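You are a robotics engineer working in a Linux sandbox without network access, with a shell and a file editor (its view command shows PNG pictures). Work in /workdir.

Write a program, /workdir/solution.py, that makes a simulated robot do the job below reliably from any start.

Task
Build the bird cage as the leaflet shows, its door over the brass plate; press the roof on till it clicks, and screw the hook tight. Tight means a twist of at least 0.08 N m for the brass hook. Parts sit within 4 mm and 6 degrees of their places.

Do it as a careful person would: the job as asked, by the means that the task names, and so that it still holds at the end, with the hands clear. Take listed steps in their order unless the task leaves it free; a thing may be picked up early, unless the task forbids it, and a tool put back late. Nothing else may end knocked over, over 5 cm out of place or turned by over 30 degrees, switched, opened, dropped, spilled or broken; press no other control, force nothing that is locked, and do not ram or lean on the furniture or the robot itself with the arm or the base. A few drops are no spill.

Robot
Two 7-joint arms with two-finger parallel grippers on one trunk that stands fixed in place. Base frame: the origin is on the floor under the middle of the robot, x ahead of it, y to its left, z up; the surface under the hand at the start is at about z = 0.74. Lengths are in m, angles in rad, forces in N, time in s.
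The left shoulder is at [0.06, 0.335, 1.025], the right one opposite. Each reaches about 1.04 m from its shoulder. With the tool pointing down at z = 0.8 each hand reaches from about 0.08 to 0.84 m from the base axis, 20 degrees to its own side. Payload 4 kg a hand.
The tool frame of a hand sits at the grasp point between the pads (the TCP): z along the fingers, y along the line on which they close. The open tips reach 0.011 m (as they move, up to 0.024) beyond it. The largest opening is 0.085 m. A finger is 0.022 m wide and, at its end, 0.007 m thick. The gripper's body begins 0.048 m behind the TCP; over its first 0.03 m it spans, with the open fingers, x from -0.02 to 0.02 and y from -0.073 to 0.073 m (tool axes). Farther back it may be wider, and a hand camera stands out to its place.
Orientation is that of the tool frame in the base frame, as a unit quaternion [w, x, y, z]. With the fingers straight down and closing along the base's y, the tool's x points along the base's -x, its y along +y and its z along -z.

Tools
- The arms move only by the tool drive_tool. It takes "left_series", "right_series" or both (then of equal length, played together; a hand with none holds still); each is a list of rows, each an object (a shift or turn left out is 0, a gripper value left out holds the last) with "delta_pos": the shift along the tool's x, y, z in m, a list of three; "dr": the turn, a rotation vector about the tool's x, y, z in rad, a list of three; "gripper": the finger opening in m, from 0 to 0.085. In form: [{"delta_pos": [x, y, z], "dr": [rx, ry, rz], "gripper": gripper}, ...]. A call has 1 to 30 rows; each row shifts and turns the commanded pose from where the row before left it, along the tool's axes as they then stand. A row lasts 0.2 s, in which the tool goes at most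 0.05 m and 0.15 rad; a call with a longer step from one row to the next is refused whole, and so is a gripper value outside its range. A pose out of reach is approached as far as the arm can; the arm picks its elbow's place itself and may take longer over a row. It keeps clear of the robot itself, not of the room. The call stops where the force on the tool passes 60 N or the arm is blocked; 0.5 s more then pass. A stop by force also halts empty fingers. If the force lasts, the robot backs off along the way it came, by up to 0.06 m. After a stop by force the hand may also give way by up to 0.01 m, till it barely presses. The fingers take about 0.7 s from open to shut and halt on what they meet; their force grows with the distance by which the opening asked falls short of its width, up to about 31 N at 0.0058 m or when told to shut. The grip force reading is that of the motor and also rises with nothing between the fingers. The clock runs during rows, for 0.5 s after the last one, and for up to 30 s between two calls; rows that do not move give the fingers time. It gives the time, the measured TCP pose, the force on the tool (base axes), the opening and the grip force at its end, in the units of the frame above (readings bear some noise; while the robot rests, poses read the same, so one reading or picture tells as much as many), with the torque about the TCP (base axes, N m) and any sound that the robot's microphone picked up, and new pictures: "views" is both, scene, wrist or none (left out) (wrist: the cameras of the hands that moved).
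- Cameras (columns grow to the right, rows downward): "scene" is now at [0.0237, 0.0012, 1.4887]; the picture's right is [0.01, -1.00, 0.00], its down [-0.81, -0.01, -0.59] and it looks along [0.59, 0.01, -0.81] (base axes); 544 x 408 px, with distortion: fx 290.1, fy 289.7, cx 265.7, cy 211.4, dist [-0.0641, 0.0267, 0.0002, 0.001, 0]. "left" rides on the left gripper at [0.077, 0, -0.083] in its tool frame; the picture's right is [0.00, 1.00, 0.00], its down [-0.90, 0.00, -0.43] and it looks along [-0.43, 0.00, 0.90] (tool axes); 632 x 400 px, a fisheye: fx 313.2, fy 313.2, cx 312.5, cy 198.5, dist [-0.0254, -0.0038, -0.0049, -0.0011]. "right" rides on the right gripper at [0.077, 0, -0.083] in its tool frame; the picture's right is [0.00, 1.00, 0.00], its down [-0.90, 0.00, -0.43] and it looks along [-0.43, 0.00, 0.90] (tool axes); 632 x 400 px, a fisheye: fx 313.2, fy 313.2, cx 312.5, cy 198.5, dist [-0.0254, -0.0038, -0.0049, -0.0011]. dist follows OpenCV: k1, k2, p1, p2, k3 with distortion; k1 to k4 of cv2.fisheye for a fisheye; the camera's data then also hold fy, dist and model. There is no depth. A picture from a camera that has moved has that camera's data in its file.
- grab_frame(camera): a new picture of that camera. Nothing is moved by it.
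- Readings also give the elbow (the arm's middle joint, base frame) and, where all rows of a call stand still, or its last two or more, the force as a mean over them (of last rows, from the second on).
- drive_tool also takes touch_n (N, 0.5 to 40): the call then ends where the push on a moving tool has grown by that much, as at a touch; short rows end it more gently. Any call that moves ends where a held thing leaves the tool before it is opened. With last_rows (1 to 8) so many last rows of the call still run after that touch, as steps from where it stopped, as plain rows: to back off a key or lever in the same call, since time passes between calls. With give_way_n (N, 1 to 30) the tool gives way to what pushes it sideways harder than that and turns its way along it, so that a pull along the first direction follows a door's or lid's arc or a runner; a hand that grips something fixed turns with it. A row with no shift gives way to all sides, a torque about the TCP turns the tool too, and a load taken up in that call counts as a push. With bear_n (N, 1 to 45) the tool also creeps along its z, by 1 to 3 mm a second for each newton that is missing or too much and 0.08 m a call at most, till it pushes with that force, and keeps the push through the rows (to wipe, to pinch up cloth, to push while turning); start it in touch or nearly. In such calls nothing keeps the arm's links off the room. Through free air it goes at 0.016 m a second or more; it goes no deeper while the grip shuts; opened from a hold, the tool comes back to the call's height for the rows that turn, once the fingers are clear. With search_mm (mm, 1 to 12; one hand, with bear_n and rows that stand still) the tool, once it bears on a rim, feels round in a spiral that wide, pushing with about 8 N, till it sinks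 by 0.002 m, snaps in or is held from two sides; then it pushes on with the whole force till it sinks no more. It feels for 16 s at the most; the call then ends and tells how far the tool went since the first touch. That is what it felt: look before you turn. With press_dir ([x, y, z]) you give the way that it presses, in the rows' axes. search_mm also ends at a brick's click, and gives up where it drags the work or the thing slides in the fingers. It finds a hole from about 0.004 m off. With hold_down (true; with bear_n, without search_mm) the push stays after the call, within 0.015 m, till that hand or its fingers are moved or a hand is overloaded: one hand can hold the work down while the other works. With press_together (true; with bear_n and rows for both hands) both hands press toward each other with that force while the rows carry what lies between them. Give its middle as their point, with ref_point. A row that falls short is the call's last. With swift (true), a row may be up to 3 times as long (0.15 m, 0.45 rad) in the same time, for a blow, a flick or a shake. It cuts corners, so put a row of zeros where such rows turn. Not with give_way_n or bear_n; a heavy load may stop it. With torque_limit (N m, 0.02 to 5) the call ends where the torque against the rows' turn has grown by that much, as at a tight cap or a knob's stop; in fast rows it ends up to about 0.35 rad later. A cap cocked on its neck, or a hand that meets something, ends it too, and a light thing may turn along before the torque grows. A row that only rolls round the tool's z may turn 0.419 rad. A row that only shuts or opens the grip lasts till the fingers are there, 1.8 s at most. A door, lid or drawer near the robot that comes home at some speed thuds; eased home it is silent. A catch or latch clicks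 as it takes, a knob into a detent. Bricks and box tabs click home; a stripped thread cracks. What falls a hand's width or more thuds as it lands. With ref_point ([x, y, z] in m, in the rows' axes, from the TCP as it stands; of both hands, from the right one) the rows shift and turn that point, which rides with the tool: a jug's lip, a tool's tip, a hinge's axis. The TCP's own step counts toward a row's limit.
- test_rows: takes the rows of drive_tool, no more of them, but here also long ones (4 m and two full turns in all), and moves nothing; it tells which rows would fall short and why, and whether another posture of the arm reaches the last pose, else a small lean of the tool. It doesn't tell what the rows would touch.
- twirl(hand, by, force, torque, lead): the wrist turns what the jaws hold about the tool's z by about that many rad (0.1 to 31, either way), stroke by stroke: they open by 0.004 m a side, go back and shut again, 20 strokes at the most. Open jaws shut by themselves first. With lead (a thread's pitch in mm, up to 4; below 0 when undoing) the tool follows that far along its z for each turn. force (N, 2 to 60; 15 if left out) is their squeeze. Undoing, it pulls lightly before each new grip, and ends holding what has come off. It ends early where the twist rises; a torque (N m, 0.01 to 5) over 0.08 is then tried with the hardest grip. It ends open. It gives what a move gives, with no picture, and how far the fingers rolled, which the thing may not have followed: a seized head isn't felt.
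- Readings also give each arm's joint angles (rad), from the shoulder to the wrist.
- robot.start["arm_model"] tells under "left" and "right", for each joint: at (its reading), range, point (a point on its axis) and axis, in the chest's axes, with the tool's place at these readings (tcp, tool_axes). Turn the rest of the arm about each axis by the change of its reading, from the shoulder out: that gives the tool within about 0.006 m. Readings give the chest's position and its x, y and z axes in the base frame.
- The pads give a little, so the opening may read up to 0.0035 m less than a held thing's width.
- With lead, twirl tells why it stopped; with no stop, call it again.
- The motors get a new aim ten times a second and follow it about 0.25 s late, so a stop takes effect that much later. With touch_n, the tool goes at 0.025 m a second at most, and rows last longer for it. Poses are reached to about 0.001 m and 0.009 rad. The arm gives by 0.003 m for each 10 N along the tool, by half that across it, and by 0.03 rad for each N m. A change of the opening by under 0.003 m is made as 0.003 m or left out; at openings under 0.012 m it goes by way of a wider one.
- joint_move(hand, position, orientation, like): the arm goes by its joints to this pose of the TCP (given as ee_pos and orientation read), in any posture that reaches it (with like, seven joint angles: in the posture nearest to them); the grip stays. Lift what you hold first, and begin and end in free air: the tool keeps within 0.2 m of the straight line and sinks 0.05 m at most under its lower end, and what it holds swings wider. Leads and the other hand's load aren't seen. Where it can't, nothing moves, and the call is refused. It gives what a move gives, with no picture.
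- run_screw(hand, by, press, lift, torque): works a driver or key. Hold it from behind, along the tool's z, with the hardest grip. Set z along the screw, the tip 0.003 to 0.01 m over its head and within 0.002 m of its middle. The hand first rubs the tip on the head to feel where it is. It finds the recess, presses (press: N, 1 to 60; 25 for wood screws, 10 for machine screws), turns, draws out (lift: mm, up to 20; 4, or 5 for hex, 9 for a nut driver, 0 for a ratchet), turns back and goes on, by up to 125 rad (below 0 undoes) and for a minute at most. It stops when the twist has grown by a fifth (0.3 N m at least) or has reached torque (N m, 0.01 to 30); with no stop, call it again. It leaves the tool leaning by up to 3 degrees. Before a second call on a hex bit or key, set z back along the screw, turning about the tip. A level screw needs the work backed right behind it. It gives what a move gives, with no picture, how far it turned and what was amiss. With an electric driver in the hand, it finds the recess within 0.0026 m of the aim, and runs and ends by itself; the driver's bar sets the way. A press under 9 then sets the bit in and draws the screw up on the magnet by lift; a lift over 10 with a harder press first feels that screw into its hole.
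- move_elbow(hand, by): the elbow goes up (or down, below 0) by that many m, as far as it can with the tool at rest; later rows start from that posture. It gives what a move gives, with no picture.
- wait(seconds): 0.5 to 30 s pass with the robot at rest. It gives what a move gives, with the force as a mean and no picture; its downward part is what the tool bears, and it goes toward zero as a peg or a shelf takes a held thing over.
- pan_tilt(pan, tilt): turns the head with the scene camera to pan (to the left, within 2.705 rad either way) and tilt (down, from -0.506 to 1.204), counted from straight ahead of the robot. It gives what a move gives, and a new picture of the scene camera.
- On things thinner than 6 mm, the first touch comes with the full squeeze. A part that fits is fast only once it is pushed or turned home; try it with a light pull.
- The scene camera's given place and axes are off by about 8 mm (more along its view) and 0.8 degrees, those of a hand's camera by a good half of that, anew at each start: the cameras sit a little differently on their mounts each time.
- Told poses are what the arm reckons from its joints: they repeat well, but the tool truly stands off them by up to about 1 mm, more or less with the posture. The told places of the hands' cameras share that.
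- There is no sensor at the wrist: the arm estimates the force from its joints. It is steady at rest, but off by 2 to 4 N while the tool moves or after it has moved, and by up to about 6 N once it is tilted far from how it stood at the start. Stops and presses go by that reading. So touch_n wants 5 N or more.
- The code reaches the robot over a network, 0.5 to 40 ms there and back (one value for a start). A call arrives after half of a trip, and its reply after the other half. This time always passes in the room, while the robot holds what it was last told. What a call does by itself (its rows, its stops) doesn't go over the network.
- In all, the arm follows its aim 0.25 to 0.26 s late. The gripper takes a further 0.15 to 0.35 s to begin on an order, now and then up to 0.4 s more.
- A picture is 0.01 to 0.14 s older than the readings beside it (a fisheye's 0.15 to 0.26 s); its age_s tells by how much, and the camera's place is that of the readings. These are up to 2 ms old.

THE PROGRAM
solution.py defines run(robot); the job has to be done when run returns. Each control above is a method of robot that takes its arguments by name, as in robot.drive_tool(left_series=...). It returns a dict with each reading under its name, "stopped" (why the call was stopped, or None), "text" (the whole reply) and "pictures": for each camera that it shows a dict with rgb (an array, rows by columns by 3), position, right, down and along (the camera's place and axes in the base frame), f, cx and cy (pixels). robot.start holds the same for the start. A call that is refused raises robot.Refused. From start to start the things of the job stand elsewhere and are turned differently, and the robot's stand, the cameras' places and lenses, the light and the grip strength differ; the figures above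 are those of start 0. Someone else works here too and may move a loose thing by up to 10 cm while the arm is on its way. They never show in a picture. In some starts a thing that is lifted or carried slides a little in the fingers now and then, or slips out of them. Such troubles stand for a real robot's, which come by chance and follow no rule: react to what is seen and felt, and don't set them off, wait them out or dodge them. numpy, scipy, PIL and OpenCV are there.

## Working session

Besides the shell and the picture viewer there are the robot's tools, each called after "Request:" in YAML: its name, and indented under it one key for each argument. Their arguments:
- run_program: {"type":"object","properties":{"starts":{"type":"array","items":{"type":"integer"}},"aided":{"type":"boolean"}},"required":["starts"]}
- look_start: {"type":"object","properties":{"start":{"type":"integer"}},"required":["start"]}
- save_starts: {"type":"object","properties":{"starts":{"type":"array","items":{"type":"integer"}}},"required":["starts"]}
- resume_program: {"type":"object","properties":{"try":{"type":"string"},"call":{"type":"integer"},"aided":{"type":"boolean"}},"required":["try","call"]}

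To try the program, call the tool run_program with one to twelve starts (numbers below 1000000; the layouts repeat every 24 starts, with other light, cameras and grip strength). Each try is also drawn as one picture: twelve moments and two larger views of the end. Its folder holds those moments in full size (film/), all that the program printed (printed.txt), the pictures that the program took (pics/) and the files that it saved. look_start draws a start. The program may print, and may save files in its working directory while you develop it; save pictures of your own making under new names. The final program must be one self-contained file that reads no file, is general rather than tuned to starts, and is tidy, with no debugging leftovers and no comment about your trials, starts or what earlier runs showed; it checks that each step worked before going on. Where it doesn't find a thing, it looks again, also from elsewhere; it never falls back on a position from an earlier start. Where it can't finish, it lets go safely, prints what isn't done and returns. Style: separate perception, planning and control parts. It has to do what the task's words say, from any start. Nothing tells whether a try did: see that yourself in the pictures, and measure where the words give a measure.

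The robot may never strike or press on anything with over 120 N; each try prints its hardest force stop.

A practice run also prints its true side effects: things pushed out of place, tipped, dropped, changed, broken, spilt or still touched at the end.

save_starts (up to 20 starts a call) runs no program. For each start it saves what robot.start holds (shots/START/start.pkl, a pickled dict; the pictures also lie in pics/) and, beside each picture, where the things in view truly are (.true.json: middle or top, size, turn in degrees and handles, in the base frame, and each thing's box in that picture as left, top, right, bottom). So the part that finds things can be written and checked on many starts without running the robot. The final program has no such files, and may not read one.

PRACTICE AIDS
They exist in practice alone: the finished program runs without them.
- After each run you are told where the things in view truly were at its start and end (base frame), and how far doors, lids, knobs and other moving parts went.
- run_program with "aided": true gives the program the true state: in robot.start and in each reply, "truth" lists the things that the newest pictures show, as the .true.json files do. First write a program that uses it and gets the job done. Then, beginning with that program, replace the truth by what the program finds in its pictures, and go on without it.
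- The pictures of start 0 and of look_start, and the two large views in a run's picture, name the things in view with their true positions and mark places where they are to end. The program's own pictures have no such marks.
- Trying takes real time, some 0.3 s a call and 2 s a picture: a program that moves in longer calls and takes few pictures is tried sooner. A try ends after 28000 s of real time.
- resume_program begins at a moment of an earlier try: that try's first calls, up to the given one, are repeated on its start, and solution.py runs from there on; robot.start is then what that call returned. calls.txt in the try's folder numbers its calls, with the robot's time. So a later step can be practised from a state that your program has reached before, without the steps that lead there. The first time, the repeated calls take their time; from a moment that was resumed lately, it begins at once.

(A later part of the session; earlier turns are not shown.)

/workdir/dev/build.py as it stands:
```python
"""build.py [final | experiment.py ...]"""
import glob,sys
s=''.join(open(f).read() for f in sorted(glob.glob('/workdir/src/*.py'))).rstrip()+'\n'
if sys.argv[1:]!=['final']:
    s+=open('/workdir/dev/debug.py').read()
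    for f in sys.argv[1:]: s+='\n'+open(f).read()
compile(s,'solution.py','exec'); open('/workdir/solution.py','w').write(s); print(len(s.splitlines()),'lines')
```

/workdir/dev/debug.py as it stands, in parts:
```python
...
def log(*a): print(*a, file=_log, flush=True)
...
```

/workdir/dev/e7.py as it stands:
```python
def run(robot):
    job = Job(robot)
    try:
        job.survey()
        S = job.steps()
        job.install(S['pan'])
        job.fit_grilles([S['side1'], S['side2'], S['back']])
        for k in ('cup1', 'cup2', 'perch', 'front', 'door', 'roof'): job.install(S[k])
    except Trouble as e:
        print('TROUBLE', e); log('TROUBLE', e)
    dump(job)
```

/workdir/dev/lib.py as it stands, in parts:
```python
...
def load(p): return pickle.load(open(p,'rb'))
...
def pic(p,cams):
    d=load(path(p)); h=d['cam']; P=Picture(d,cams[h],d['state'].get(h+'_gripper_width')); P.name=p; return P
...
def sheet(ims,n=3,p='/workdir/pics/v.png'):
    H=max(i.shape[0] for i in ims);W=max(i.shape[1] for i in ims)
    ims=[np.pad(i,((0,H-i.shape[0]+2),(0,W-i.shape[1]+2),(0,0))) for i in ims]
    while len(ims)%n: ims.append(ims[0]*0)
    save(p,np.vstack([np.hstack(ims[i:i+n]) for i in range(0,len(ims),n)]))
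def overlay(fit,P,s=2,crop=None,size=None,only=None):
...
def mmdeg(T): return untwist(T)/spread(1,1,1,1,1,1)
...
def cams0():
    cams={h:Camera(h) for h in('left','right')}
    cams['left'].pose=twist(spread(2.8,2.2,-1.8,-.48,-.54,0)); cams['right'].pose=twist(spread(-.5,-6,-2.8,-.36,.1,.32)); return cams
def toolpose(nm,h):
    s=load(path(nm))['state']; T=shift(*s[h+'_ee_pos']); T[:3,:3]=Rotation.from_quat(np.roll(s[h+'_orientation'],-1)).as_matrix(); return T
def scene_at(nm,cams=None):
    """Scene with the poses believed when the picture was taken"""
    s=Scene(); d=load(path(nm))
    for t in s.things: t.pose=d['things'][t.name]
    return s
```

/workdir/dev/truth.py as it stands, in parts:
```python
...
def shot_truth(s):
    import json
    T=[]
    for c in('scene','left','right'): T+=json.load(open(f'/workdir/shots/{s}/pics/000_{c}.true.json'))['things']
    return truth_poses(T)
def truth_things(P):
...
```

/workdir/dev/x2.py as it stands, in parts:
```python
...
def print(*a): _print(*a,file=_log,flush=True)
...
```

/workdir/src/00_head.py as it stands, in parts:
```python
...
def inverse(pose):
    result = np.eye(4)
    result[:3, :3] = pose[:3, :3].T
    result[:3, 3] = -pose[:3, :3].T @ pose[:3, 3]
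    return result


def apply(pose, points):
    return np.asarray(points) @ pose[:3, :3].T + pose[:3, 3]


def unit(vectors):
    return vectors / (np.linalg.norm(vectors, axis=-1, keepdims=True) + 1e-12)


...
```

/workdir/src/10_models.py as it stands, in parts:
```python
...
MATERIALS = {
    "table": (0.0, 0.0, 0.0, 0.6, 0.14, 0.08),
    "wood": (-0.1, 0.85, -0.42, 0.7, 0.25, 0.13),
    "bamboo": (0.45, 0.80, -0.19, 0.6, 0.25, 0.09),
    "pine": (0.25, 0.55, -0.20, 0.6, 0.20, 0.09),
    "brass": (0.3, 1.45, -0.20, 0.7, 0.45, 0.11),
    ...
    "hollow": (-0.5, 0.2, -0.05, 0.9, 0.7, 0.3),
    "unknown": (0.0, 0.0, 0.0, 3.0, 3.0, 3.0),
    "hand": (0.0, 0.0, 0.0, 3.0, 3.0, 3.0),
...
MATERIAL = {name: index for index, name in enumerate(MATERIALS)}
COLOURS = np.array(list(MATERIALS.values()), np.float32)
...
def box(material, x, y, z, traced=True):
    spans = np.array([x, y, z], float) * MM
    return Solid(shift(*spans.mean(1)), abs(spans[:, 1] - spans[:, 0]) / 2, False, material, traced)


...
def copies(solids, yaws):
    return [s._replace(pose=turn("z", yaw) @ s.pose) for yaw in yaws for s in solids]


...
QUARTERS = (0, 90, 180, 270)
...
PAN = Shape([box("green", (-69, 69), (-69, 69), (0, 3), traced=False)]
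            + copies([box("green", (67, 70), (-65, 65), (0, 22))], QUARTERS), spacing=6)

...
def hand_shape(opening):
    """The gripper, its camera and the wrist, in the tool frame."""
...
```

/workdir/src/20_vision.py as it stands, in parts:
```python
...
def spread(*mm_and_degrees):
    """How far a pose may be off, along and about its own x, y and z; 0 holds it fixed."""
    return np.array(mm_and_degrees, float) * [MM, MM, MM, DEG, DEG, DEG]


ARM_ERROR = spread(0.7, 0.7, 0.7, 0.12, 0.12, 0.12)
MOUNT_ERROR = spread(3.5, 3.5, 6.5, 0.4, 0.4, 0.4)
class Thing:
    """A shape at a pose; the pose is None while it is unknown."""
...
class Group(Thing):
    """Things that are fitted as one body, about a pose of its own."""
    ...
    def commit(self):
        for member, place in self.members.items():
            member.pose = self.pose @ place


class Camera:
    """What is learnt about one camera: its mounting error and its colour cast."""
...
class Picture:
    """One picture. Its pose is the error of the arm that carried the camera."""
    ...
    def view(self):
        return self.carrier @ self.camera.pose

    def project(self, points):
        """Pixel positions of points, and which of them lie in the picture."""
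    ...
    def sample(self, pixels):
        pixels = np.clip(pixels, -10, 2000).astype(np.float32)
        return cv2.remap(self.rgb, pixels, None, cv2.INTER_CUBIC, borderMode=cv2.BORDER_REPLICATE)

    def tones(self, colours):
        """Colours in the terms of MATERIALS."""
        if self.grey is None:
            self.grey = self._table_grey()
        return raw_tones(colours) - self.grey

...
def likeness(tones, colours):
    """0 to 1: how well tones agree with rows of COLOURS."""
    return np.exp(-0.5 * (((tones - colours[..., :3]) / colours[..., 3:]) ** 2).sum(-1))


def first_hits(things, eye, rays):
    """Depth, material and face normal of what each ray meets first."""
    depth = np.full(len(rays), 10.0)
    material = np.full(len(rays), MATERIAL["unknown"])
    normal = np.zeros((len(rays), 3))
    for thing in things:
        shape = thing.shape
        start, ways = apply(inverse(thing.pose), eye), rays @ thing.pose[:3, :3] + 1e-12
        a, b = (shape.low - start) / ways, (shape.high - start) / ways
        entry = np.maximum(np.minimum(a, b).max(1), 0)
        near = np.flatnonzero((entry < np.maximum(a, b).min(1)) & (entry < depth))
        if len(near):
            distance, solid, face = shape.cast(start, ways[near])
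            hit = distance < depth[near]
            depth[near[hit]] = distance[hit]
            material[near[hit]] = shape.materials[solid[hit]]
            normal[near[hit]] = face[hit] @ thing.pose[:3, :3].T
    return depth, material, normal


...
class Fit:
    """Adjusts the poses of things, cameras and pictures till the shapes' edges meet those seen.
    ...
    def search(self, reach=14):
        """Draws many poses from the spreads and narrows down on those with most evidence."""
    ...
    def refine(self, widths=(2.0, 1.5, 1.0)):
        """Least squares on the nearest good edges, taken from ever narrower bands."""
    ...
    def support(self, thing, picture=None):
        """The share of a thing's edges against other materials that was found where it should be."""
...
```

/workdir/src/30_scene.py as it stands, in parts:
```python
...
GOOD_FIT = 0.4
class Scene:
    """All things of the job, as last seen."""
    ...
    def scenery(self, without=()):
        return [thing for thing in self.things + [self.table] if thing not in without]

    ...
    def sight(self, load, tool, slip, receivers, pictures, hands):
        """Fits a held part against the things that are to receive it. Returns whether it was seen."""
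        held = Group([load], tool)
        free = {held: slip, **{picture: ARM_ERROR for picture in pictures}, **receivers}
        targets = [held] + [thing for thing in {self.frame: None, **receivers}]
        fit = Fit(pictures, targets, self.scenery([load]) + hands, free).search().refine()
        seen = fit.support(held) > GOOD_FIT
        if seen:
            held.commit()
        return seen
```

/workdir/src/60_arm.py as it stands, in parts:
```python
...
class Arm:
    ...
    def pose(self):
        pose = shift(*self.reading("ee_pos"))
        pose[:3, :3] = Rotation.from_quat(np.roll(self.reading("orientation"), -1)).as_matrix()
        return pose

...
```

View /workdir/pics/v.png

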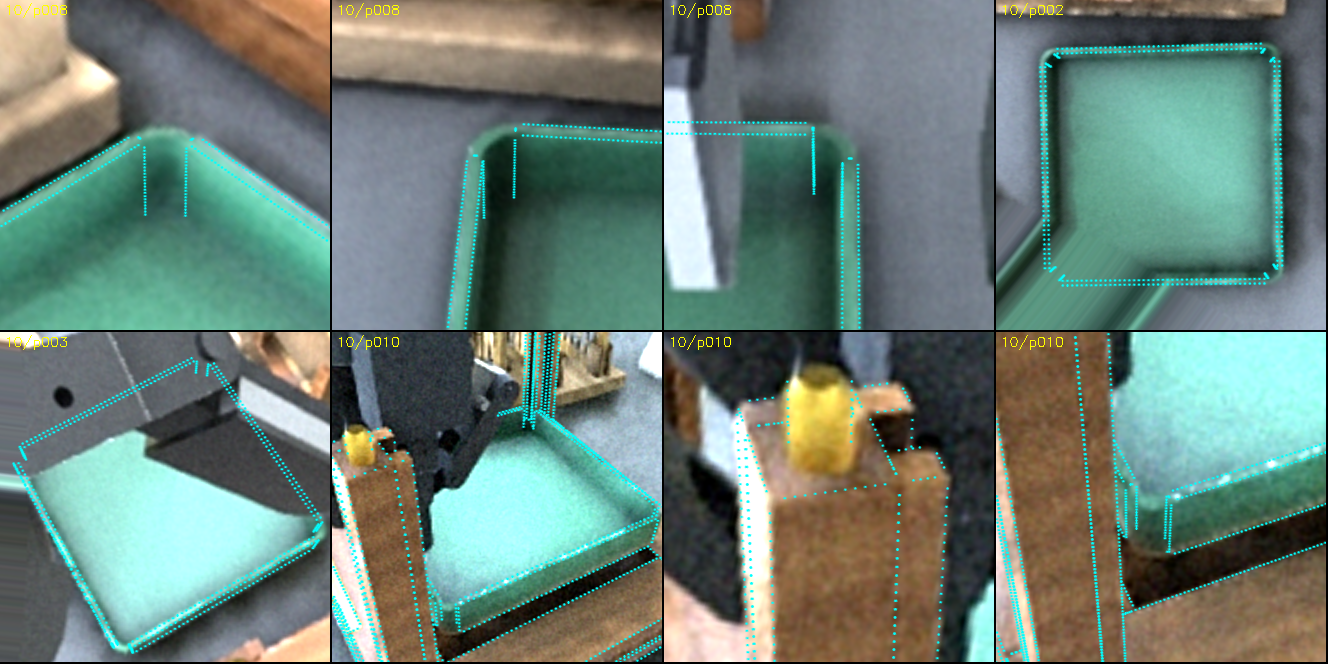

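```bash
cd /workdir && cat >> dev/lib.py <<'E'
exec(open('/workdir/dev/truth.py').read())
def by_key(s): return dict(frame=s.frame, pan=s.pan, rack=s.rack, front=s.front, side1=s.sides[0], side2=s.sides[1], back=s.back, cup1=s.cups[0], cup2=s.cups[1], perch=s.perch, pholder=s.perch_holder, door=s.door, dholder=s.door_holder, roof=s.roof, hook=s.hook)
def shot_scene(n):
    W=truth_things(shot_truth(n)); s=Scene()
    for k,t in by_key(s).items(): t.pose=W[k].pose
    return s
def shot_pic(n,h):
    st=load(f'/workdir/shots/{n}/start.pkl'); cam=Camera(h); P=Picture(st['pictures'][h],cam,st.get(h+'_gripper_width')); P.name=f's{n}{h[0]}'
    if h!='scene': Fit([P],[],[],{cam:MOUNT_ERROR},True).search(40).search(24).search(10).refine()
    return P
def material_samples(P,s,out):
    pts=np.vstack([apply(t.pose,t.shape.cloud) for t in s.things]+[np.c_[np.random.rand(3000,2)*(.6,1.1)+(.44,-.57),np.full(3000,.74)]]); eye=P.view[:3,3]
    pts=pts+np.random.randn(*pts.shape)*.004; px,ins=P.project(pts); pts,px=pts[ins],px[ins]; r=unit(pts-eye)
    sc=s.scenery()+([Thing('h',P.pads,P.tool)] if P.pads else [])
    d,m,_=first_hits(sc,eye,r); ok=np.ones(len(r),bool); a=unit(np.cross(r,[.3,.2,1])); b=np.cross(r,a)
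    for v in(a,-a,b,-b): ok&=first_hits(sc,eye,unit(r+v*1.8/313))[1]==m
    T=P.tones(P.sample(px[None])[0])
    for k,i in MATERIAL.items():
        if (ok&(m==i)).sum()>8: out.setdefault(k,[]).append((P.name,T[ok&(m==i)]))
E
cat > dev/c1.py <<'E'
exec(open('/workdir/dev/lib.py').read())
out={}
for n in range(12):
    s=shot_scene(n)
    for h in('left','right'):
        P=shot_pic(n,h)
        if abs(P.view[1,3])>.45: continue
        Fit([P],[s.frame,s.roof,s.pan,s.front],s.scenery(),{P:spread(1,1,1,.3,.3,.3)}).search(8).refine()
        material_samples(P,s,out); print(P.name,P.grey,end=' ')
cams=cams0()
for h,p in load('dev/cams0.pkl').items(): cams[h].pose=p
for i in range(1,11):
    nm='10/p%03d'%i; P=pic(nm,cams); material_samples(P,scene_at(nm),out); print(nm,P.grey)
for k,L in out.items():
    A=np.vstack([t for _,t in L]); med=np.array([np.median(t,0) for _,t in L])
    print(k,len(A),len(L),'pct',np.percentile(A,[5,25,50,75,95],axis=0).T.round(2).tolist(),'\n     pic medians range',med.min(0),med.max(0))
for nm,t in out['green']: print(nm,np.median(t,0))
E
python3 dev/c1.py
```

```text
s0l [ 4.63 -0.14  0.07] s0r [ 4.54 -0.22  0.13] s1l [ 4.39 -0.09  0.07] s1r [ 4.43 -0.03  0.04] s2r [ 4.24 -0.13  0.09] s3l [ 4.34 -0.25  0.11] s3r [ 4.1  -0.23  0.11] s4r [ 4.16 -0.27  0.12] s5r [ 3.88 -0.27  0.14] s6r [ 4.03 -0.41  0.21] s7r [ 4.05 -0.24  0.1 ] s8r [ 4.13 -0.12  0.11] s9r [ 4.36 -0.04  0.05] s10r [ 4.34 -0.17  0.13] s11l [ 4.5  -0.18  0.11] s11r [ 4.31 -0.25  0.16] 10/p001 [ 4.71 -0.14  0.07]
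10/p002 [ 4.58 -0.13  0.06]
10/p003 [ 4.65 -0.13  0.06]
10/p004 [ 4.45 -0.22  0.13]
10/p005 [ 4.53 -0.21  0.13]
10/p006 [ 4.5  -0.22  0.13]
10/p007 [ 4.3  -0.12  0.06]
10/p008 [ 4.34 -0.14  0.06]
10/p009 [ 4.1  -0.14  0.06]
10/p010 [ 4.13 -0.2   0.12]
table 32336 26 pct [[-0.66, -0.14, 0.01, 0.14, 0.62], [-0.05, -0.02, 0.0, 0.04, 0.19], [-0.1, -0.02, -0.0, 0.01, 0.03]] 
     pic medians range [-0.01 -0.01 -0.01] [0.51 0.01 0.  ]
wood 52573 26 pct [[-1.5, -0.59, -0.2, 0.02, 0.22], [0.41, 0.62, 0.73, 0.86, 1.16], [-0.57, -0.42, -0.38, -0.34, -0.26]] 
     pic medians range [-0.5   0.67 -0.4 ] [ 0.13  0.79 -0.35]
bamboo 34440 26 pct [[-0.6, -0.13, 0.15, 0.38, 0.66], [0.36, 0.55, 0.62, 0.69, 0.81], [-0.27, -0.24, -0.22, -0.19, -0.14]] 
     pic medians range [-0.23  0.44 -0.23] [ 0.63  0.66 -0.17]
pine 9645 25 pct [[-0.8, -0.26, 0.03, 0.25, 0.45], [0.32, 0.4, 0.44, 0.48, 0.59], [-0.25, -0.21, -0.19, -0.18, -0.15]] 
     pic medians range [-0.77  0.11 -0.21] [ 0.33  0.47 -0.09]
brass 1939 25 pct [[-0.51, -0.12, 0.15, 0.31, 0.74], [0.78, 0.94, 1.06, 1.17, 1.43], [-0.37, -0.29, -0.26, -0.24, -0.19]] 
     pic medians range [-0.1   0.92 -0.31] [ 0.91  1.16 -0.19]
green 5821 26 pct [[-1.26, -0.61, -0.17, 0.07, 0.33], [-0.35, -0.25, -0.2, -0.16, -0.02], [0.18, 0.29, 0.37, 0.46, 0.59]] 
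     pic medians range [-0.5  -0.25  0.29] [ 0.21 -0.16  0.48]
blue 146 7 pct [[-0.36, -0.04, 0.15, 0.41, 0.67], [-0.66, -0.39, -0.27, -0.17, -0.06], [-0.02, 0.03, 0.06, 0.1, 0.2]] 
     pic medians range [-0.04 -0.35 -0.01] [ 0.53 -0.06  0.09]
rubber 6102 25 pct [[-0.95, -0.78, -0.66, -0.38, -0.25], [-0.01, 0.02, 0.05, 0.09, 0.16], [-0.09, -0.04, -0.02, -0.0, 0.03]] 
     pic medians range [-0.93 -0.   -0.06] [ 0.15  0.12 -0.  ]
steel 2265 25 pct [[0.03, 0.11, 0.17, 0.22, 0.4], [-0.03, -0.01, 0.0, 0.03, 0.09], [-0.05, -0.02, -0.01, 0.0, 0.02]] 
     pic medians range [ 0.04 -0.04 -0.02] [0.9  0.06 0.01]
hollow 1009 23 pct [[-1.28, -0.82, -0.28, 0.05, 0.36], [-0.07, -0.0, 0.03, 0.08, 0.28], [-0.05, -0.03, -0.01, 0.01, 0.08]] 
     pic medians range [-1.04 -0.03 -0.03] [0.27 0.17 0.01]
hand 28794 26 pct [[-1.31, -0.71, -0.47, -0.02, 0.48], [-0.05, 0.01, 0.06, 0.47, 0.8], [-0.36, -0.19, -0.02, 0.01, 0.06]] 
     pic medians range [-0.79 -0.   -0.16] [-0.05  0.39 -0.  ]
unknown 143 7 pct [[-0.76, 0.13, 0.52, 0.86, 1.35], [-0.05, 0.03, 0.15, 0.47, 0.69], [-0.07, -0.03, 0.0, 0.04, 0.13]] 
     pic medians range [-0.43  0.03 -0.05] [1.28 0.64 0.04]
s0l [-0.35 -0.21  0.39]
s0r [-0.21 -0.18  0.32]
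s1l [-0.33 -0.21  0.39]
s1r [-0.15 -0.17  0.3 ]
s2r [-0.35 -0.17  0.29]
s3l [-0.35 -0.22  0.4 ]
s3r [-0.19 -0.21  0.33]
s4r [-0.5  -0.22  0.34]
s5r [-0.21 -0.25  0.38]
s6r [-0.39 -0.24  0.37]
s7r [-0.3  -0.21  0.34]
s8r [-0.21 -0.17  0.3 ]
s9r [-0.37 -0.16  0.3 ]
s10r [-0.32 -0.19  0.31]
s11l [-0.35 -0.22  0.43]
s11r [-0.33 -0.17  0.29]
10/p001 [-0.26 -0.17  0.3 ]
10/p002 [-0.2  -0.21  0.38]
10/p003 [-0.01 -0.19  0.31]
10/p004 [-0.18 -0.18  0.29]
10/p005 [-0.16 -0.18  0.29]
10/p006 [-0.25 -0.18  0.29]
10/p007 [-0.06 -0.22  0.42]
10/p008 [ 0.   -0.23  0.46]
10/p009 [ 0.21 -0.24  0.48]
10/p010 [-0.23 -0.19  0.34]
```

```bash
cd /workdir && python3 - <<'E'
s=open('src/10_models.py').read()
a=s.index('    "table": (0.0'); b=s.index('    "unknown"')
s=s[:a]+'''    "table": (0.0, 0.02, 0.0, 0.6, 0.14, 0.08),
    "wood": (-0.25, 0.73, -0.38, 0.7, 0.26, 0.12),
    "bamboo": (0.2, 0.62, -0.22, 0.6, 0.20, 0.08),
    "pine": (0.0, 0.44, -0.19, 0.6, 0.16, 0.08),
    "brass": (0.25, 1.05, -0.26, 0.6, 0.32, 0.10),
    "green": (-0.25, -0.19, 0.36, 0.7, 0.16, 0.16),
    "china": (0.6, 0.0, 0.0, 0.45, 0.16, 0.09),
    "blue": (0.0, -0.4, 0.08, 0.7, 0.4, 0.15),
    "rubber": (-0.6, 0.05, -0.02, 0.6, 0.2, 0.12),
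    "steel": (0.25, 0.0, 0.0, 0.6, 0.2, 0.12),
    "hollow": (-0.4, 0.1, -0.03, 0.9, 0.5, 0.25),
'''+s[b:]
s=s.replace('copies([box("green", (67, 70), (-65, 65), (0, 22))], QUARTERS)','copies([box("green", (67.2, 70), (-63, 63), (0, 21.5))], QUARTERS)')
open('src/10_models.py','w').write(s)
E
cat >> dev/lib.py <<'E'
def cams0():
    cams={h:Camera(h) for h in('left','right')}
    for h,p in load('/workdir/dev/cams0.pkl').items(): cams[h].pose=p
    return cams
E
cat > dev/c2.py <<'E'
exec(open('/workdir/dev/lib.py').read())
cams=cams0(); s2=scene_at('10/p010')
p2=[pic('10/p009',cams),pic('10/p010',cams)]; tool=toolpose('10/p009','left'); hand=Thing('hand',hand_shape(.003),tool); before=s2.pan.pose
held=Group([s2.pan],tool); fit=Fit(p2,[held,s2.frame],s2.scenery([s2.pan])+[hand],{held:spread(3,1,3,2,2,.5),**{p:ARM_ERROR for p in p2}}).search().refine(); held.commit()
print([[round(fit.support(t,p),2) for p in p2] for t in fit.targets],mmdeg(inverse(tool)@held.pose),[mmdeg(p.pose) for p in p2],s2.pan.pose[:3,3]*1000)
names=list(MATERIALS)
for tr,f in zip(fit.traces,fit.found):
    if tr.thing is held and tr.picture is p2[1]:
        for i in np.flatnonzero(tr.sides[0]!=tr.sides[1])[::2]:
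            j=tr.evidence[i].argmax(); print((apply(inverse(s2.pan.pose)@held.pose,tr.points[i])*1000).round(),[names[k] for k in tr.sides[:,i]],'%.2f at %.1f'%(tr.evidence[i,j],tr.places[i,j]),f[i])
sheet([overlay(fit,p2[1],crop=True,size=900,only=[held])],1)
E
python3 dev/c2.py
```

```text
[[np.float64(0.62), np.float64(0.07)], [np.float64(0.77), np.float64(0.68)]] [-1.15  0.05  0.13  1.09 -0.16  0.09] [array([ 0.89,  0.25,  0.47, -0.  ,  0.08,  0.06]), array([ 0.75, -0.62,  0.89,  0.03, -0.06, -0.05])] [615.03 -21.17 783.42]
[ 70. -59.   0.] ['green', 'wood'] 0.08 at -2.1 False
[ 70. -47.   0.] ['green', 'wood'] 0.08 at -0.1 False
[ 70. -35.   0.] ['green', 'wood'] 0.06 at -0.2 False
[ 70. -24.   0.] ['green', 'wood'] 0.17 at -0.3 False
[ 70. -12.   0.] ['green', 'wood'] 0.06 at -0.1 False
[70.  0.  0.] ['green', 'wood'] 0.06 at -2.5 False
[70. 12.  0.] ['green', 'wood'] 0.03 at -0.2 False
[70. 24.  0.] ['green', 'wood'] 0.07 at -0.5 False
[70. 35.  0.] ['green', 'wood'] 0.05 at -0.3 False
[70. 47.  0.] ['green', 'wood'] 0.07 at -0.5 False
[70. 59.  0.] ['green', 'wood'] 0.08 at -0.5 False
[70. 63. 17.] ['green', 'wood'] 0.44 at 0.7 True
```

View /workdir/pics/v.png

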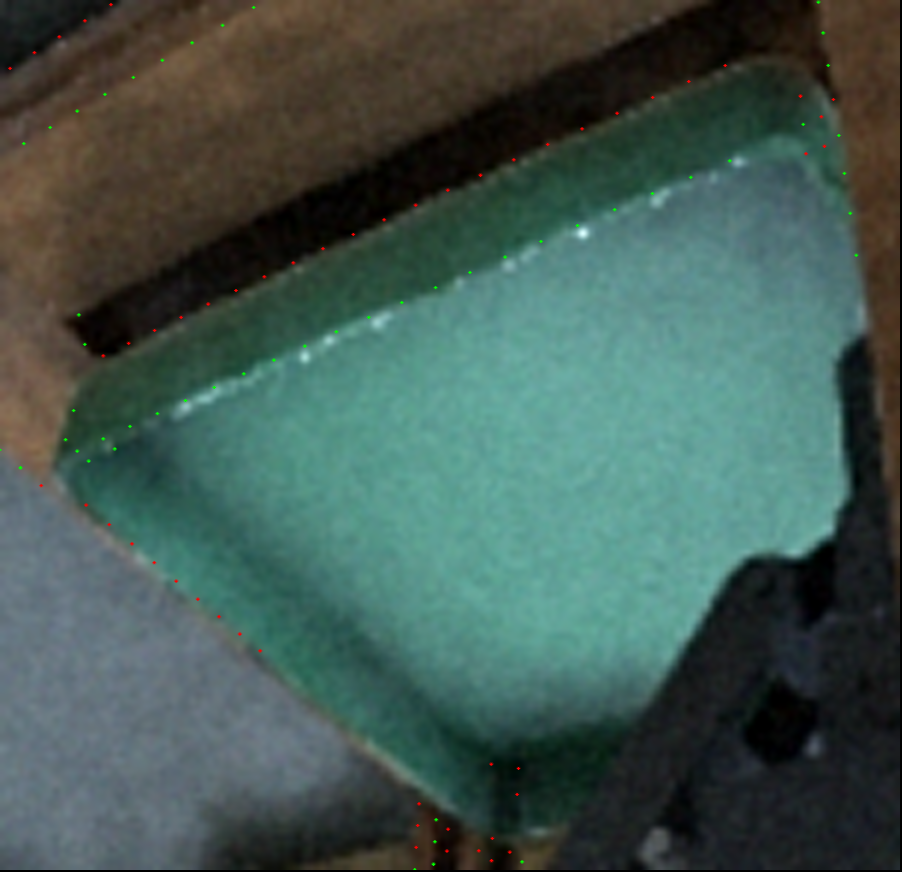

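```bash
cd /workdir && python3 - <<'E'
s=open('src/20_vision.py').read()
old=s[s.index('    """0 to 1: how well tones agree'):s.index('def first_hits')]
new='''    """0 to 1: how well tones agree with rows of COLOURS. In shadow, colours say less."""
    off = (tones - colours[..., :3]) / colours[..., 3:]
    shade = np.maximum(-off[..., 0], 0)
    return np.exp(-0.5 * ((off[..., 0] + 0.6 * shade) ** 2 + (off[..., 1:] ** 2).sum(-1) / (1 + 0.7 * shade ** 2)))


'''
s=s.replace(old,new); open('src/20_vision.py','w').write(s)
s=open('src/30_scene.py').read()
s=s.replace("        seen = fit.support(held) > GOOD_FIT\n","        seen = max(fit.support(held, picture) for picture in pictures) > GOOD_FIT\n")
open('src/30_scene.py','w').write(s)
E
python3 dev/c2.py | head -1; python3 dev/build.py dev/truth.py dev/aid.py dev/e7.py
```

```text
[[np.float64(0.62), np.float64(0.21)], [np.float64(0.77), np.float64(0.88)]] [-1.24 -0.01  0.12  1.12 -0.1   0.07] [array([0.88, 0.24, 0.53, 0.  , 0.07, 0.05]), array([ 0.76, -0.61,  0.94,  0.  , -0.06, -0.06])] [614.95 -21.19 783.42]
1610 lines
```

Request:
run_program:
  starts: [0]
  aided: true

```text
start 0: the program ran to its end; ended at 297 s after 143 calls; force stops 0; side effects: none; picture: runs/011_start0/film.png
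truly, at the start (base frame, m): side grille middle [0.72, 0.22, 0.832], turned -92.0 degrees; side grille middle [0.775, 0.218, 0.832], turned -92.0 degrees; back grille middle [0.844, 0.216, 0.832], turned -92.0 degrees; front grille middle [0.659, 0.222, 0.832], turned -92.0 degrees; sliding door middle [0.466, -0.299, 0.794], turned -90.0 degrees; floor pan middle [0.557, 0.195, 0.751], turned -89.0 degrees; wooden perch middle [0.511, 0.378, 0.772], turned -86.0 degrees; seed cup middle [0.48, -0.171, 0.755], turned -105.0 degrees; seed cup middle [0.55, -0.269, 0.755], turned -101.0 degrees; cage roof middle [0.728, -0.295, 0.771], turned -78.0 degrees; brass hook middle [0.476, -0.369, 0.79], turned 0.0 degrees; door holder middle [0.475, -0.324, 0.761], turned -90.0 degrees; perch holder middle [0.511, 0.378, 0.757], turned -86.0 degrees; cage frame middle [0.615, -0.02, 0.834], turned -90.0 degrees
truly, at the end (base frame, m): side grille middle [0.615, -0.108, 0.844], turned 0.0 degrees; side grille middle [0.769, 0.211, 0.832], turned -125.0 degrees; back grille middle [0.827, 0.174, 0.832], turned -125.0 degrees; front grille middle [0.676, 0.286, 0.832], turned -125.0 degrees; sliding door middle [0.466, -0.299, 0.794], turned -90.0 degrees; floor pan middle [0.615, -0.021, 0.769], turned -90.0 degrees; wooden perch middle [0.511, 0.378, 0.772], turned -86.0 degrees; seed cup middle [0.48, -0.171, 0.755], turned -105.0 degrees; seed cup middle [0.55, -0.269, 0.755], turned -101.0 degrees; cage roof middle [0.728, -0.295, 0.771], turned -78.0 degrees; brass hook middle [0.476, -0.369, 0.79], turned 0.0 degrees; grille holder middle [0.745, 0.225, 0.765], turned -125.0 degrees; cage frame middle [0.615, -0.02, 0.834], turned -90.0 degrees; perch holder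 middle [0.511, 0.378, 0.757], turned -86.0 degrees; door holder middle [0.475, -0.324, 0.761], turned -90.0 degrees; cage leaflet middle [0.993, -0.059, 0.873], turned -88.0 degrees
TROUBLE the second side grille is not where it was
```

```bash
cd /workdir && cat > dev/lg.sh <<'E'
#!/bin/bash
# lg.sh run [from-pattern]: compact log
f=$(ls -d /workdir/runs/$(printf %03d $1)_*)/log.txt
sed -E 's/ q \[[^]]*\]//; s/ +/ /g' $f | awk -v p="$2" 'p==""||s||$0~p{s=1;print}' | grep -v ' p[0-9][0-9][0-9] ' | cut -c1-${3:-170}
E
chmod +x dev/lg.sh; dev/lg.sh 11 'install'; ls runs/011_start0/*.jpg | xargs -n1 basename | tr '\n' ' '
```

```text
== install ['floor pan']
== take ['floor pan']
 #24 l joint 0 [0.4879, 0.2132, 1.0301] F [-1.1, 1.7, 1.4] [-0.38, -0.13, -0.03] w 0.0853 ey 0.30 t 108.2
 #25 l drive 1 [0.4878, 0.2136, 1.03] F [-0.8, 2.4, 1.0] [-0.5, -0.1, -0.06] w 0.03 ey 0.30 t 109.8
 FIT floor pan:0.78 | floor pan [-1.9 -1.3 0. 0. 0. -0. ] n 135
 #28 l drive 6 [0.4871, 0.2154, 0.8245] F [-0.8, -1.5, 0.4] [0.16, -0.12, -0.1] w 0.03 ey 0.28 t 112.6
 FIT floor pan:0.65 | floor pan [ 0.5 3.1 0. 0. 0. -0. ] n 116
 #31 l drive 1 [0.49, 0.2155, 0.8151] F [-0.1, -0.6, 0.9] [-0.04, -0.07, -0.11] w 0.03 ey 0.27 t 114.4
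 #32 l drive 8 {'touch_n': 9} [0.4899, 0.2152, 0.7755] F [-0.5, 1.3, 1.8] [-0.26, 0.0, 0.0] w 0.03 ey 0.27 t 116.5
 #33 l drive 1 [0.4899, 0.2152, 0.7754] F [-0.6, 1.3, 1.9] [-0.28, 0.0, 0.03] w 0.0027 ey 0.27 t 118.0
 #34 l drive 12 [0.4901, 0.2148, 0.9726] F [-0.4, 0.7, 1.0] [-0.17, 0.06, -0.14] w 0.0027 ey 0.30 t 121.0
 #35 r joint 0 [0.4995, -0.2195, 1.0298] F [0.3, -4.6, 1.3] [-0.16, 0.61, 0.25] w 0.0853 ey -0.43 t 130.2
 #36 r drive 5 [0.5222, -0.1797, 0.8975] F [-0.5, -2.6, 2.4] [-0.36, 0.64, -0.01] w 0.0853 ey -0.46 t 131.9
 #37 l drive 8 [0.5462, -0.0007, 0.9721] F [1.2, -0.9, 2.2] [0.11, 0.21, -0.02] w 0.0027 ey 0.18 t 134.1
 #38 l drive 8 [0.5461, -0.0011, 0.8188] F [-1.3, 0.3, -0.2] [-0.14, -0.15, -0.07] w 0.0027 ey 0.16 t 136.2
 FIT floor pan:0.48/0.18 cage frame:0.51/0.87 | floor pan [ 1.2 -0.3 -0.3 -1.3 -0.3 0. ] n 690
 BRING [ 1.71 -0.26 11.11 -1.2 0.07 -0.1 ]
 #43 l drive 2 [0.5454, 0.0007, 0.8072] F [-0.9, -0.1, 1.8] [-0.11, -0.07, 0.08] w 0.0027 ey 0.16 t 140.0
 #44 l drive 1 [0.5454, 0.0008, 0.8069] F [-0.7, -0.2, 1.5] [-0.08, -0.04, 0.08] w 0.0027 ey 0.16 t 140.8
 FIT floor pan:0.54/0.23 cage frame:0.57/0.87 | floor pan [ 0.1 -0.2 0.4 -0.1 0.1 -0.1] n 719
== lower ['floor pan']
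 #49 l drive 8 {'touch_n': 6} [0.5463, 0.0006, 0.7941] F [-2.2, -0.4, 3.4] [0.03, -0.26, -0.1] w 0.0027 ey 0.15 t 145.7
 #50 l drive 2 {'touch_n': 6} [0.5465, 0.0005, 0.794] F [-3.2, 0.2, 7.5] [0.07, -0.24, -0.11] w 0.0027 ey 0.15 t 146.6
 LOWERED [ 0.43 0.92 0.71 -0.12 0.09 -0.04]
 #51 l drive 1 [0.5465, 0.0005, 0.7944] F [-2.3, -0.9, 4.2] [-0.05, -0.37, -0.14] w 0.0107 ey 0.15 t 148.3
 #52 l drive 5 [0.546, 0.0008, 0.8321] F [0.2, 1.0, 1.4] [-0.08, -0.01, -0.1] w 0.0107 ey 0.16 t 149.8
== check ['floor pan']
 FIT floor pan:0.74/0.52 cage frame:0.75/0.80 | floor pan [-0.1 -0.6 -1.4 -0.4 -0. -0.1] n 834
 CHECK [ 0.35 0.37 -0.71 -0.53 0.06 -0.11] (0.6150 -0.0209 0.7573 y-90.05 t0.53)
 #57 l drive 5 [0.546, 0.0008, 1.0304] F [-0.8, 0.7, 0.4] [-0.16, -0.07, -0.06] w 0.0107 ey 0.19 t 154.2
 #58 r drive 2 [0.499, -0.2197, 0.9365] F [1.5, -3.3, 2.0] [-0.22, 0.76, 0.39] w 0.0853 ey -0.48 t 155.1
== install ['first side grille']
 #59 r drive 3 [0.4992, -0.2199, 1.0303] F [1.1, -4.4, 2.0] [-0.12, 0.64, 0.16] w 0.0853 ey -0.43 t 156.9
 #60 r joint 0 [0.3299, -0.38, 1.1397] F [1.7, 0.5, 1.9] [-0.16, 0.38, -0.06] w 0.0853 ey -0.33 t 165.9
== take ['first side grille']
 #61 l joint 0 [0.7116, 0.209, 1.0301] F [0.9, -1.0, 2.6] [0.19, 0.07, -0.15] w 0.0107 ey 0.38 t 168.4
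 #62 l drive 1 [0.7116, 0.2088, 1.03] F [0.8, -0.8, 2.6] [0.16, 0.05, -0.16] w 0.03 ey 0.38 t 169.7
 FIT grille rack:0.74 | grille rack [-1. 0.2 0. 0. 0. 0.1] n 329
 #65 l drive 3 [0.7131, 0.2295, 0.9509] F [-0.5, 0.8, -0.1] [-0.18, -0.23, -0.14] w 0.03 ey 0.41 t 173.0
 FIT grille rack:0.71 | grille rack [-1.2 -0. 0. 0. 0. -0.2] n 475
 FIT first side grille:0.93 | first side grille [ 0.8 -0. 0. 0. 0. 0.3] n 63
 #70 l drive 1 [0.7134, 0.2305, 0.9417] F [1.9, 0.6, 1.2] [-0.18, 0.19, -0.2] w 0.03 ey 0.41 t 177.0
 #71 l drive 9 {'touch_n': 9} [0.7118, 0.2097, 0.9062] F [-0.2, 2.0, 2.2] [-0.13, -0.13, -0.07] w 0.03 ey 0.40 t 179.4
 #72 l drive 1 [0.7119, 0.2098, 0.9065] F [-0.3, 2.1, 2.3] [-0.16, -0.12, -0.07] w 0.0061 ey 0.40 t 180.5
 #73 l drive 12 [0.6862, 0.2092, 1.0858] F [0.3, 1.1, 1.6] [-0.11, -0.08, -0.1] w 0.0061 ey 0.38 t 183.5
 #74 r joint 0 [0.5186, -0.2828, 1.0324] F [0.1, -4.7, 0.8] [-0.01, 0.61, 0.15] w 0.0853 ey -0.48 t 193.2
 #75 r drive 3 [0.5426, -0.2393, 0.998] F [-0.8, -4.7, 1.9] [-0.33, 0.56, 0.2] w 0.0853 ey -0.47 t 194.3
 #76 l drive 16 [0.626, -0.1156, 1.0857] F [-0.3, 1.1, 3.5] [-0.2, 0.36, -0.13] w 0.0061 ey 0.10 t 198.0
 #77 l drive 1 [0.6262, -0.1155, 1.0836] F [-0.2, 1.3, 3.8] [-0.17, 0.37, -0.07] w 0.0061 ey 0.10 t 198.7
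 FIT first side grille:0.80/0.86 cage frame:0.73/0.90 | first side grille [-0.6 0.1 0.7 0. 0.2 0.1] n 758
 BRING [ 0.86 0.17 11.14 0.12 -0.38 -0.24]
 #82 l drive 2 [0.6262, -0.1152, 1.0732] F [0.3, 0.7, 1.8] [-0.15, 0.28, -0.06] w 0.0061 ey 0.10 t 202.7
 #83 l drive 1 [0.6267, -0.1153, 1.0722] F [0.0, 1.7, 2.2] [-0.25, 0.22, 0.04] w 0.0061 ey 0.10 t 203.4
 FIT first side grille:0.79/0.78 cage frame:0.81/0.89 | first side grille [-0.1 0.2 -0.4 -0.1 0.2 -0.2] n 800
 BRING [-0.13 -0.4 -0.1 -0.03 0.08 0.34]
 #88 l drive 1 [0.6264, -0.114, 1.0737] F [0.3, 1.4, 1.1] [-0.2, 0.17, -0.08] w 0.0061 ey 0.10 t 207.1
 #89 l drive 1 [0.6267, -0.1154, 1.0722] F [0.4, 1.4, 1.5] [-0.11, 0.2, -0.08] w 0.0061 ey 0.10 t 207.8
 FIT first side grille:0.81/0.77 cage frame:0.72/0.89 | first side grille [-0. 0.1 0.1 -0. -0.1 -0. ] n 772
 BRING [-0.04 -0.62 -0.41 -0.07 0.14 -0.11]
 #94 l drive 1 [0.6268, -0.1141, 1.0732] F [0.4, 0.9, 0.7] [-0.09, 0.15, -0.1] w 0.0061 ey 0.10 t 211.6
 #95 l drive 1 [0.6256, -0.1155, 1.0734] F [0.9, 0.8, 1.2] [-0.13, 0.33, -0.05] w 0.0061 ey 0.10 t 212.3
 FIT first side grille:0.81/0.77 cage frame:0.76/0.90 | first side grille [ 0. -0.2 0.2 0. 0. -0. ] n 789
 BRING [-0.94 -0.59 0.61 -0.06 0.11 -0.1 ]
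 #100 l drive 1 [0.6269, -0.1142, 1.0728] F [0.8, 1.0, 1.0] [-0.19, 0.24, -0.08] w 0.0061 ey 0.10 t 216.1
 #101 l drive 1 [0.6259, -0.1154, 1.0729] F [0.3, 0.9, 1.2] [-0.19, 0.19, -0.1] w 0.0061 ey 0.10 t 216.8
== lower ['first side grille']
 #102 l drive 9 {'touch_n': 6} [0.6264, -0.1155, 1.0604] F [2.1, -0.7, 0.8] [0.0, 0.39, 0.11] w 0.0061 ey 0.10 t 219.1
 #103 l drive 28 {'touch_n': 10} [0.6258, -0.1143, 0.9219] F [2.0, -0.7, 1.7] [0.03, 0.48, 0.03] w 0.0061 ey 0.08 t 225.2
 #104 l drive 5 {'touch_n': 6} [0.6258, -0.1149, 0.9186] F [0.5, -0.2, 5.2] [0.02, 0.44, 0.02] w 0.0061 ey 0.07 t 226.7
 LOWERED [-0.29 -0.19 0.86 -0.06 -0.14 -0.1 ]
 #105 l drive 1 [0.6253, -0.1149, 0.915] F [0.1, -0.3, 2.3] [0.01, 0.28, -0.04] w 0.0141 ey 0.07 t 227.8
 #106 l drive 5 [0.6057, -0.1148, 0.95] F [-0.3, 0.6, 2.9] [-0.06, 0.18, -0.08] w 0.0141 ey 0.08 t 229.3
== check ['first side grille']
 FIT first side grille:0.91/0.79 cage frame:0.87/0.81 | first side grille [ 0.2 0.4 -0.9 0. 0. -0.2] n 1041
 CHECK [-0.08 0.24 -0.02 -0.02 -0.12 -0.26] (0.6147 -0.1154 0.7680 y-0.20 t0.12)
 #111 l drive 2 [0.6057, -0.1144, 1.0289] F [1.9, 0.1, 1.1] [0.01, 0.38, 0.11] w 0.0141 ey 0.10 t 233.4
 #112 r drive 2 [0.518, -0.2826, 1.0328] F [0.8, -3.5, 1.6] [-0.3, 0.71, 0.17] w 0.0853 ey -0.48 t 234.3
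== drag
 #113 r joint 0 [0.3295, -0.3802, 1.14] F [0.6, -0.2, 0.2] [-0.21, 0.21, -0.18] w 0.0853 ey -0.33 t 244.7
 #114 l joint 0 [0.6064, 0.2262, 1.0298] F [3.9, -0.5, 2.7] [-0.08, 0.71, 0.06] w 0.0141 ey 0.29 t 249.4
 #115 l drive 5 [0.6063, 0.226, 0.8502] F [3.0, 0.6, 4.1] [-0.08, 0.77, -0.08] w 0.0853 ey 0.26 t 251.0
 FIT grille rack:0.69 | grille rack [ 1.5 -1.8 0. 0. 0. 0.1] n 567
 FIT front grille:0.75 | front grille [-0.2 0. 0. 0. 0. -0.1] n 364
 #118 l drive 1 [0.6053, 0.2249, 0.8209] F [3.1, 0.1, 2.8] [-0.1, 0.68, 0.01] w 0.0853 ey 0.25 t 253.5
 #119 l drive 9 {'touch_n': 9} [0.6373, 0.2241, 0.7979] F [2.7, 0.5, 2.0] [-0.2, 0.59, 0.02] w 0.0853 ey 0.25 t 255.8
 #120 l drive 1 [0.637, 0.2238, 0.7979] F [2.2, 0.0, 1.6] [-0.18, 0.44, 0.03] w 0.068 ey 0.25 t 257.7
 #121 l drive 20 [0.6603, 0.2995, 0.7984] F [7.3, 0.8, 4.0] [0.21, 0.67, -0.52] w 0.0685 ey 0.49 t 262.2
 #122 l drive 1 [0.6592, 0.3008, 0.7978] F [4.0, 1.3, 3.5] [0.07, 0.64, -0.48] w 0.0853 ey 0.49 t 263.3
 #123 l drive 3 [0.6345, 0.3229, 0.8203] F [3.4, 1.1, 3.3] [0.12, 0.58, -0.37] w 0.0853 ey 0.50 t 264.4
 #124 l drive 1 [0.6353, 0.3231, 0.8512] F [3.0, 0.2, 3.0] [0.16, 0.49, -0.3] w 0.0853 ey 0.49 t 265.1
 FIT front grille:0.34 | front grille [-0.5 1.7 0. 0. 0. 2. ] n 328
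 FIT grille rack:0.58 | grille rack [-3.3 2.7 0. 0. 0. 7. ] n 265
 #127 l drive 5 [0.6347, 0.3229, 1.0305] F [2.8, 1.6, 3.2] [-0.05, 0.53, -0.43] w 0.0853 ey 0.42 t 268.2
== install ['second side grille']
== take ['second side grille']
 #128 l joint 0 [0.7469, 0.2177, 1.0303] F [1.1, 0.1, 2.8] [-0.17, 0.28, 0.1] w 0.0853 ey 0.21 t 276.1
 #129 l drive 1 [0.7468, 0.2177, 1.0302] F [0.9, -0.1, 2.8] [-0.14, 0.26, 0.1] w 0.03 ey 0.21 t 277.6
 FIT grille rack:0.47 | grille rack [2. 1.2 0. 0. 0. 2.2] n 391
 #132 l drive 2 [0.7518, 0.1971, 0.9534] F [-0.9, 0.6, 2.6] [-0.23, -0.01, -0.1] w 0.03 ey 0.19 t 280.2
 FIT grille rack:0.34 | grille rack [ 0.8 -0.5 0. 0. 0. -0.5] n 510
TROUBLE the second side grille is not where it was
 #135 l drive 1 [0.7514, 0.1968, 0.9531] F [-0.5, 0.4, 2.3] [-0.23, 0.13, -0.06] w 0.03 ey 0.19 t 282.8
 #136 l drive 2 [0.7421, 0.1829, 0.9891] F [0.5, -0.3, 1.2] [-0.11, 0.16, 0.05] w 0.03 ey 0.18 t 283.7
 #137 l drive 2 [0.7302, 0.1882, 1.0302] F [0.0, 0.4, 1.7] [-0.12, 0.05, -0.17] w 0.03 ey 0.19 t 284.6
 #138 l joint 0 [0.3299, 0.38, 1.1403] F [-0.9, 1.5, 1.7] [-0.2, -0.19, -0.12] w 0.03 ey 0.33 t 289.6
 REFIND second side grille (0.7618 0.2140 0.7580 y-122.72 t0.00) (0.7633 0.2150 0.7580 y-125.00 t0.00)
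== install ['second side grille']
== take ['second side grille']
 #140 l joint 0 [0.7419, 0.2178, 1.0302] F [0.6, 1.1, 2.5] [-0.32, 0.22, 0.02] w 0.03 ey 0.21 t 294.9
 #141 l drive 1 [0.7418, 0.218, 1.0298] F [0.6, 0.9, 1.9] [-0.29, 0.19, 0.0] w 0.03 ey 0.21 t 295.6
 FIT grille rack:0.38 | grille rack [0.6 0. 0. 0. 0. 0.1] n 348
TROUBLE the second side grille is not where it was
TROUBLE the second side grille is not where it was
f001_p006.jpg f002_p006.jpg f003_p006.jpg f004_p006.jpg f005_p006.jpg f006_p007.jpg f007_p008.jpg f008_p010.jpg f009_p012.jpg f010_p014.jpg f011_p015.jpg f012_p016.jpg f013_p017.jpg f014_p019.jpg f015_p021.jpg f016_p023.jpg f017_p025.jpg f018_p027.jpg f019_p028.jpg f020_p028.jpg f021_p029.jpg f022_p029.jpg f023_p030.jpg f024_p031.jpg f025_p033.jpg 
```

```bash
cd /workdir && cat > dev/ov.py <<'E'
"""ov.py run n cols scale f1 f2 ...: overlays side by side"""
import sys,glob,cv2,numpy as np
r,cols,sc=int(sys.argv[1]),int(sys.argv[2]),float(sys.argv[3]); ims=[]
for f in sys.argv[4:]:
    k=None
    if ':' in f: f,k=f.split(':')
    p=glob.glob(f'/workdir/runs/{r:03d}_*/f{int(f):03d}_*.jpg')[0]; a=cv2.imread(p); T=np.split(a,max(1,a.shape[0]//800)) if a.shape[0]%800==0 else [a]
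    for t in (T if k is None else [T[int(k)]]):
        t=cv2.resize(t,(int(1264*sc),int(800*sc)),interpolation=cv2.INTER_AREA); cv2.putText(t,p.split('/')[-1],(4,16),0,.55,(0,255,255),1); ims.append(t)
while len(ims)%cols: ims.append(ims[0]*0)
cv2.imwrite('/workdir/pics/v.png',np.vstack([np.hstack(ims[i:i+cols]) for i in range(0,len(ims),cols)]))
E
python3 dev/ov.py 11 2 .7 19 22 23 24
```

```text
(no output)
```

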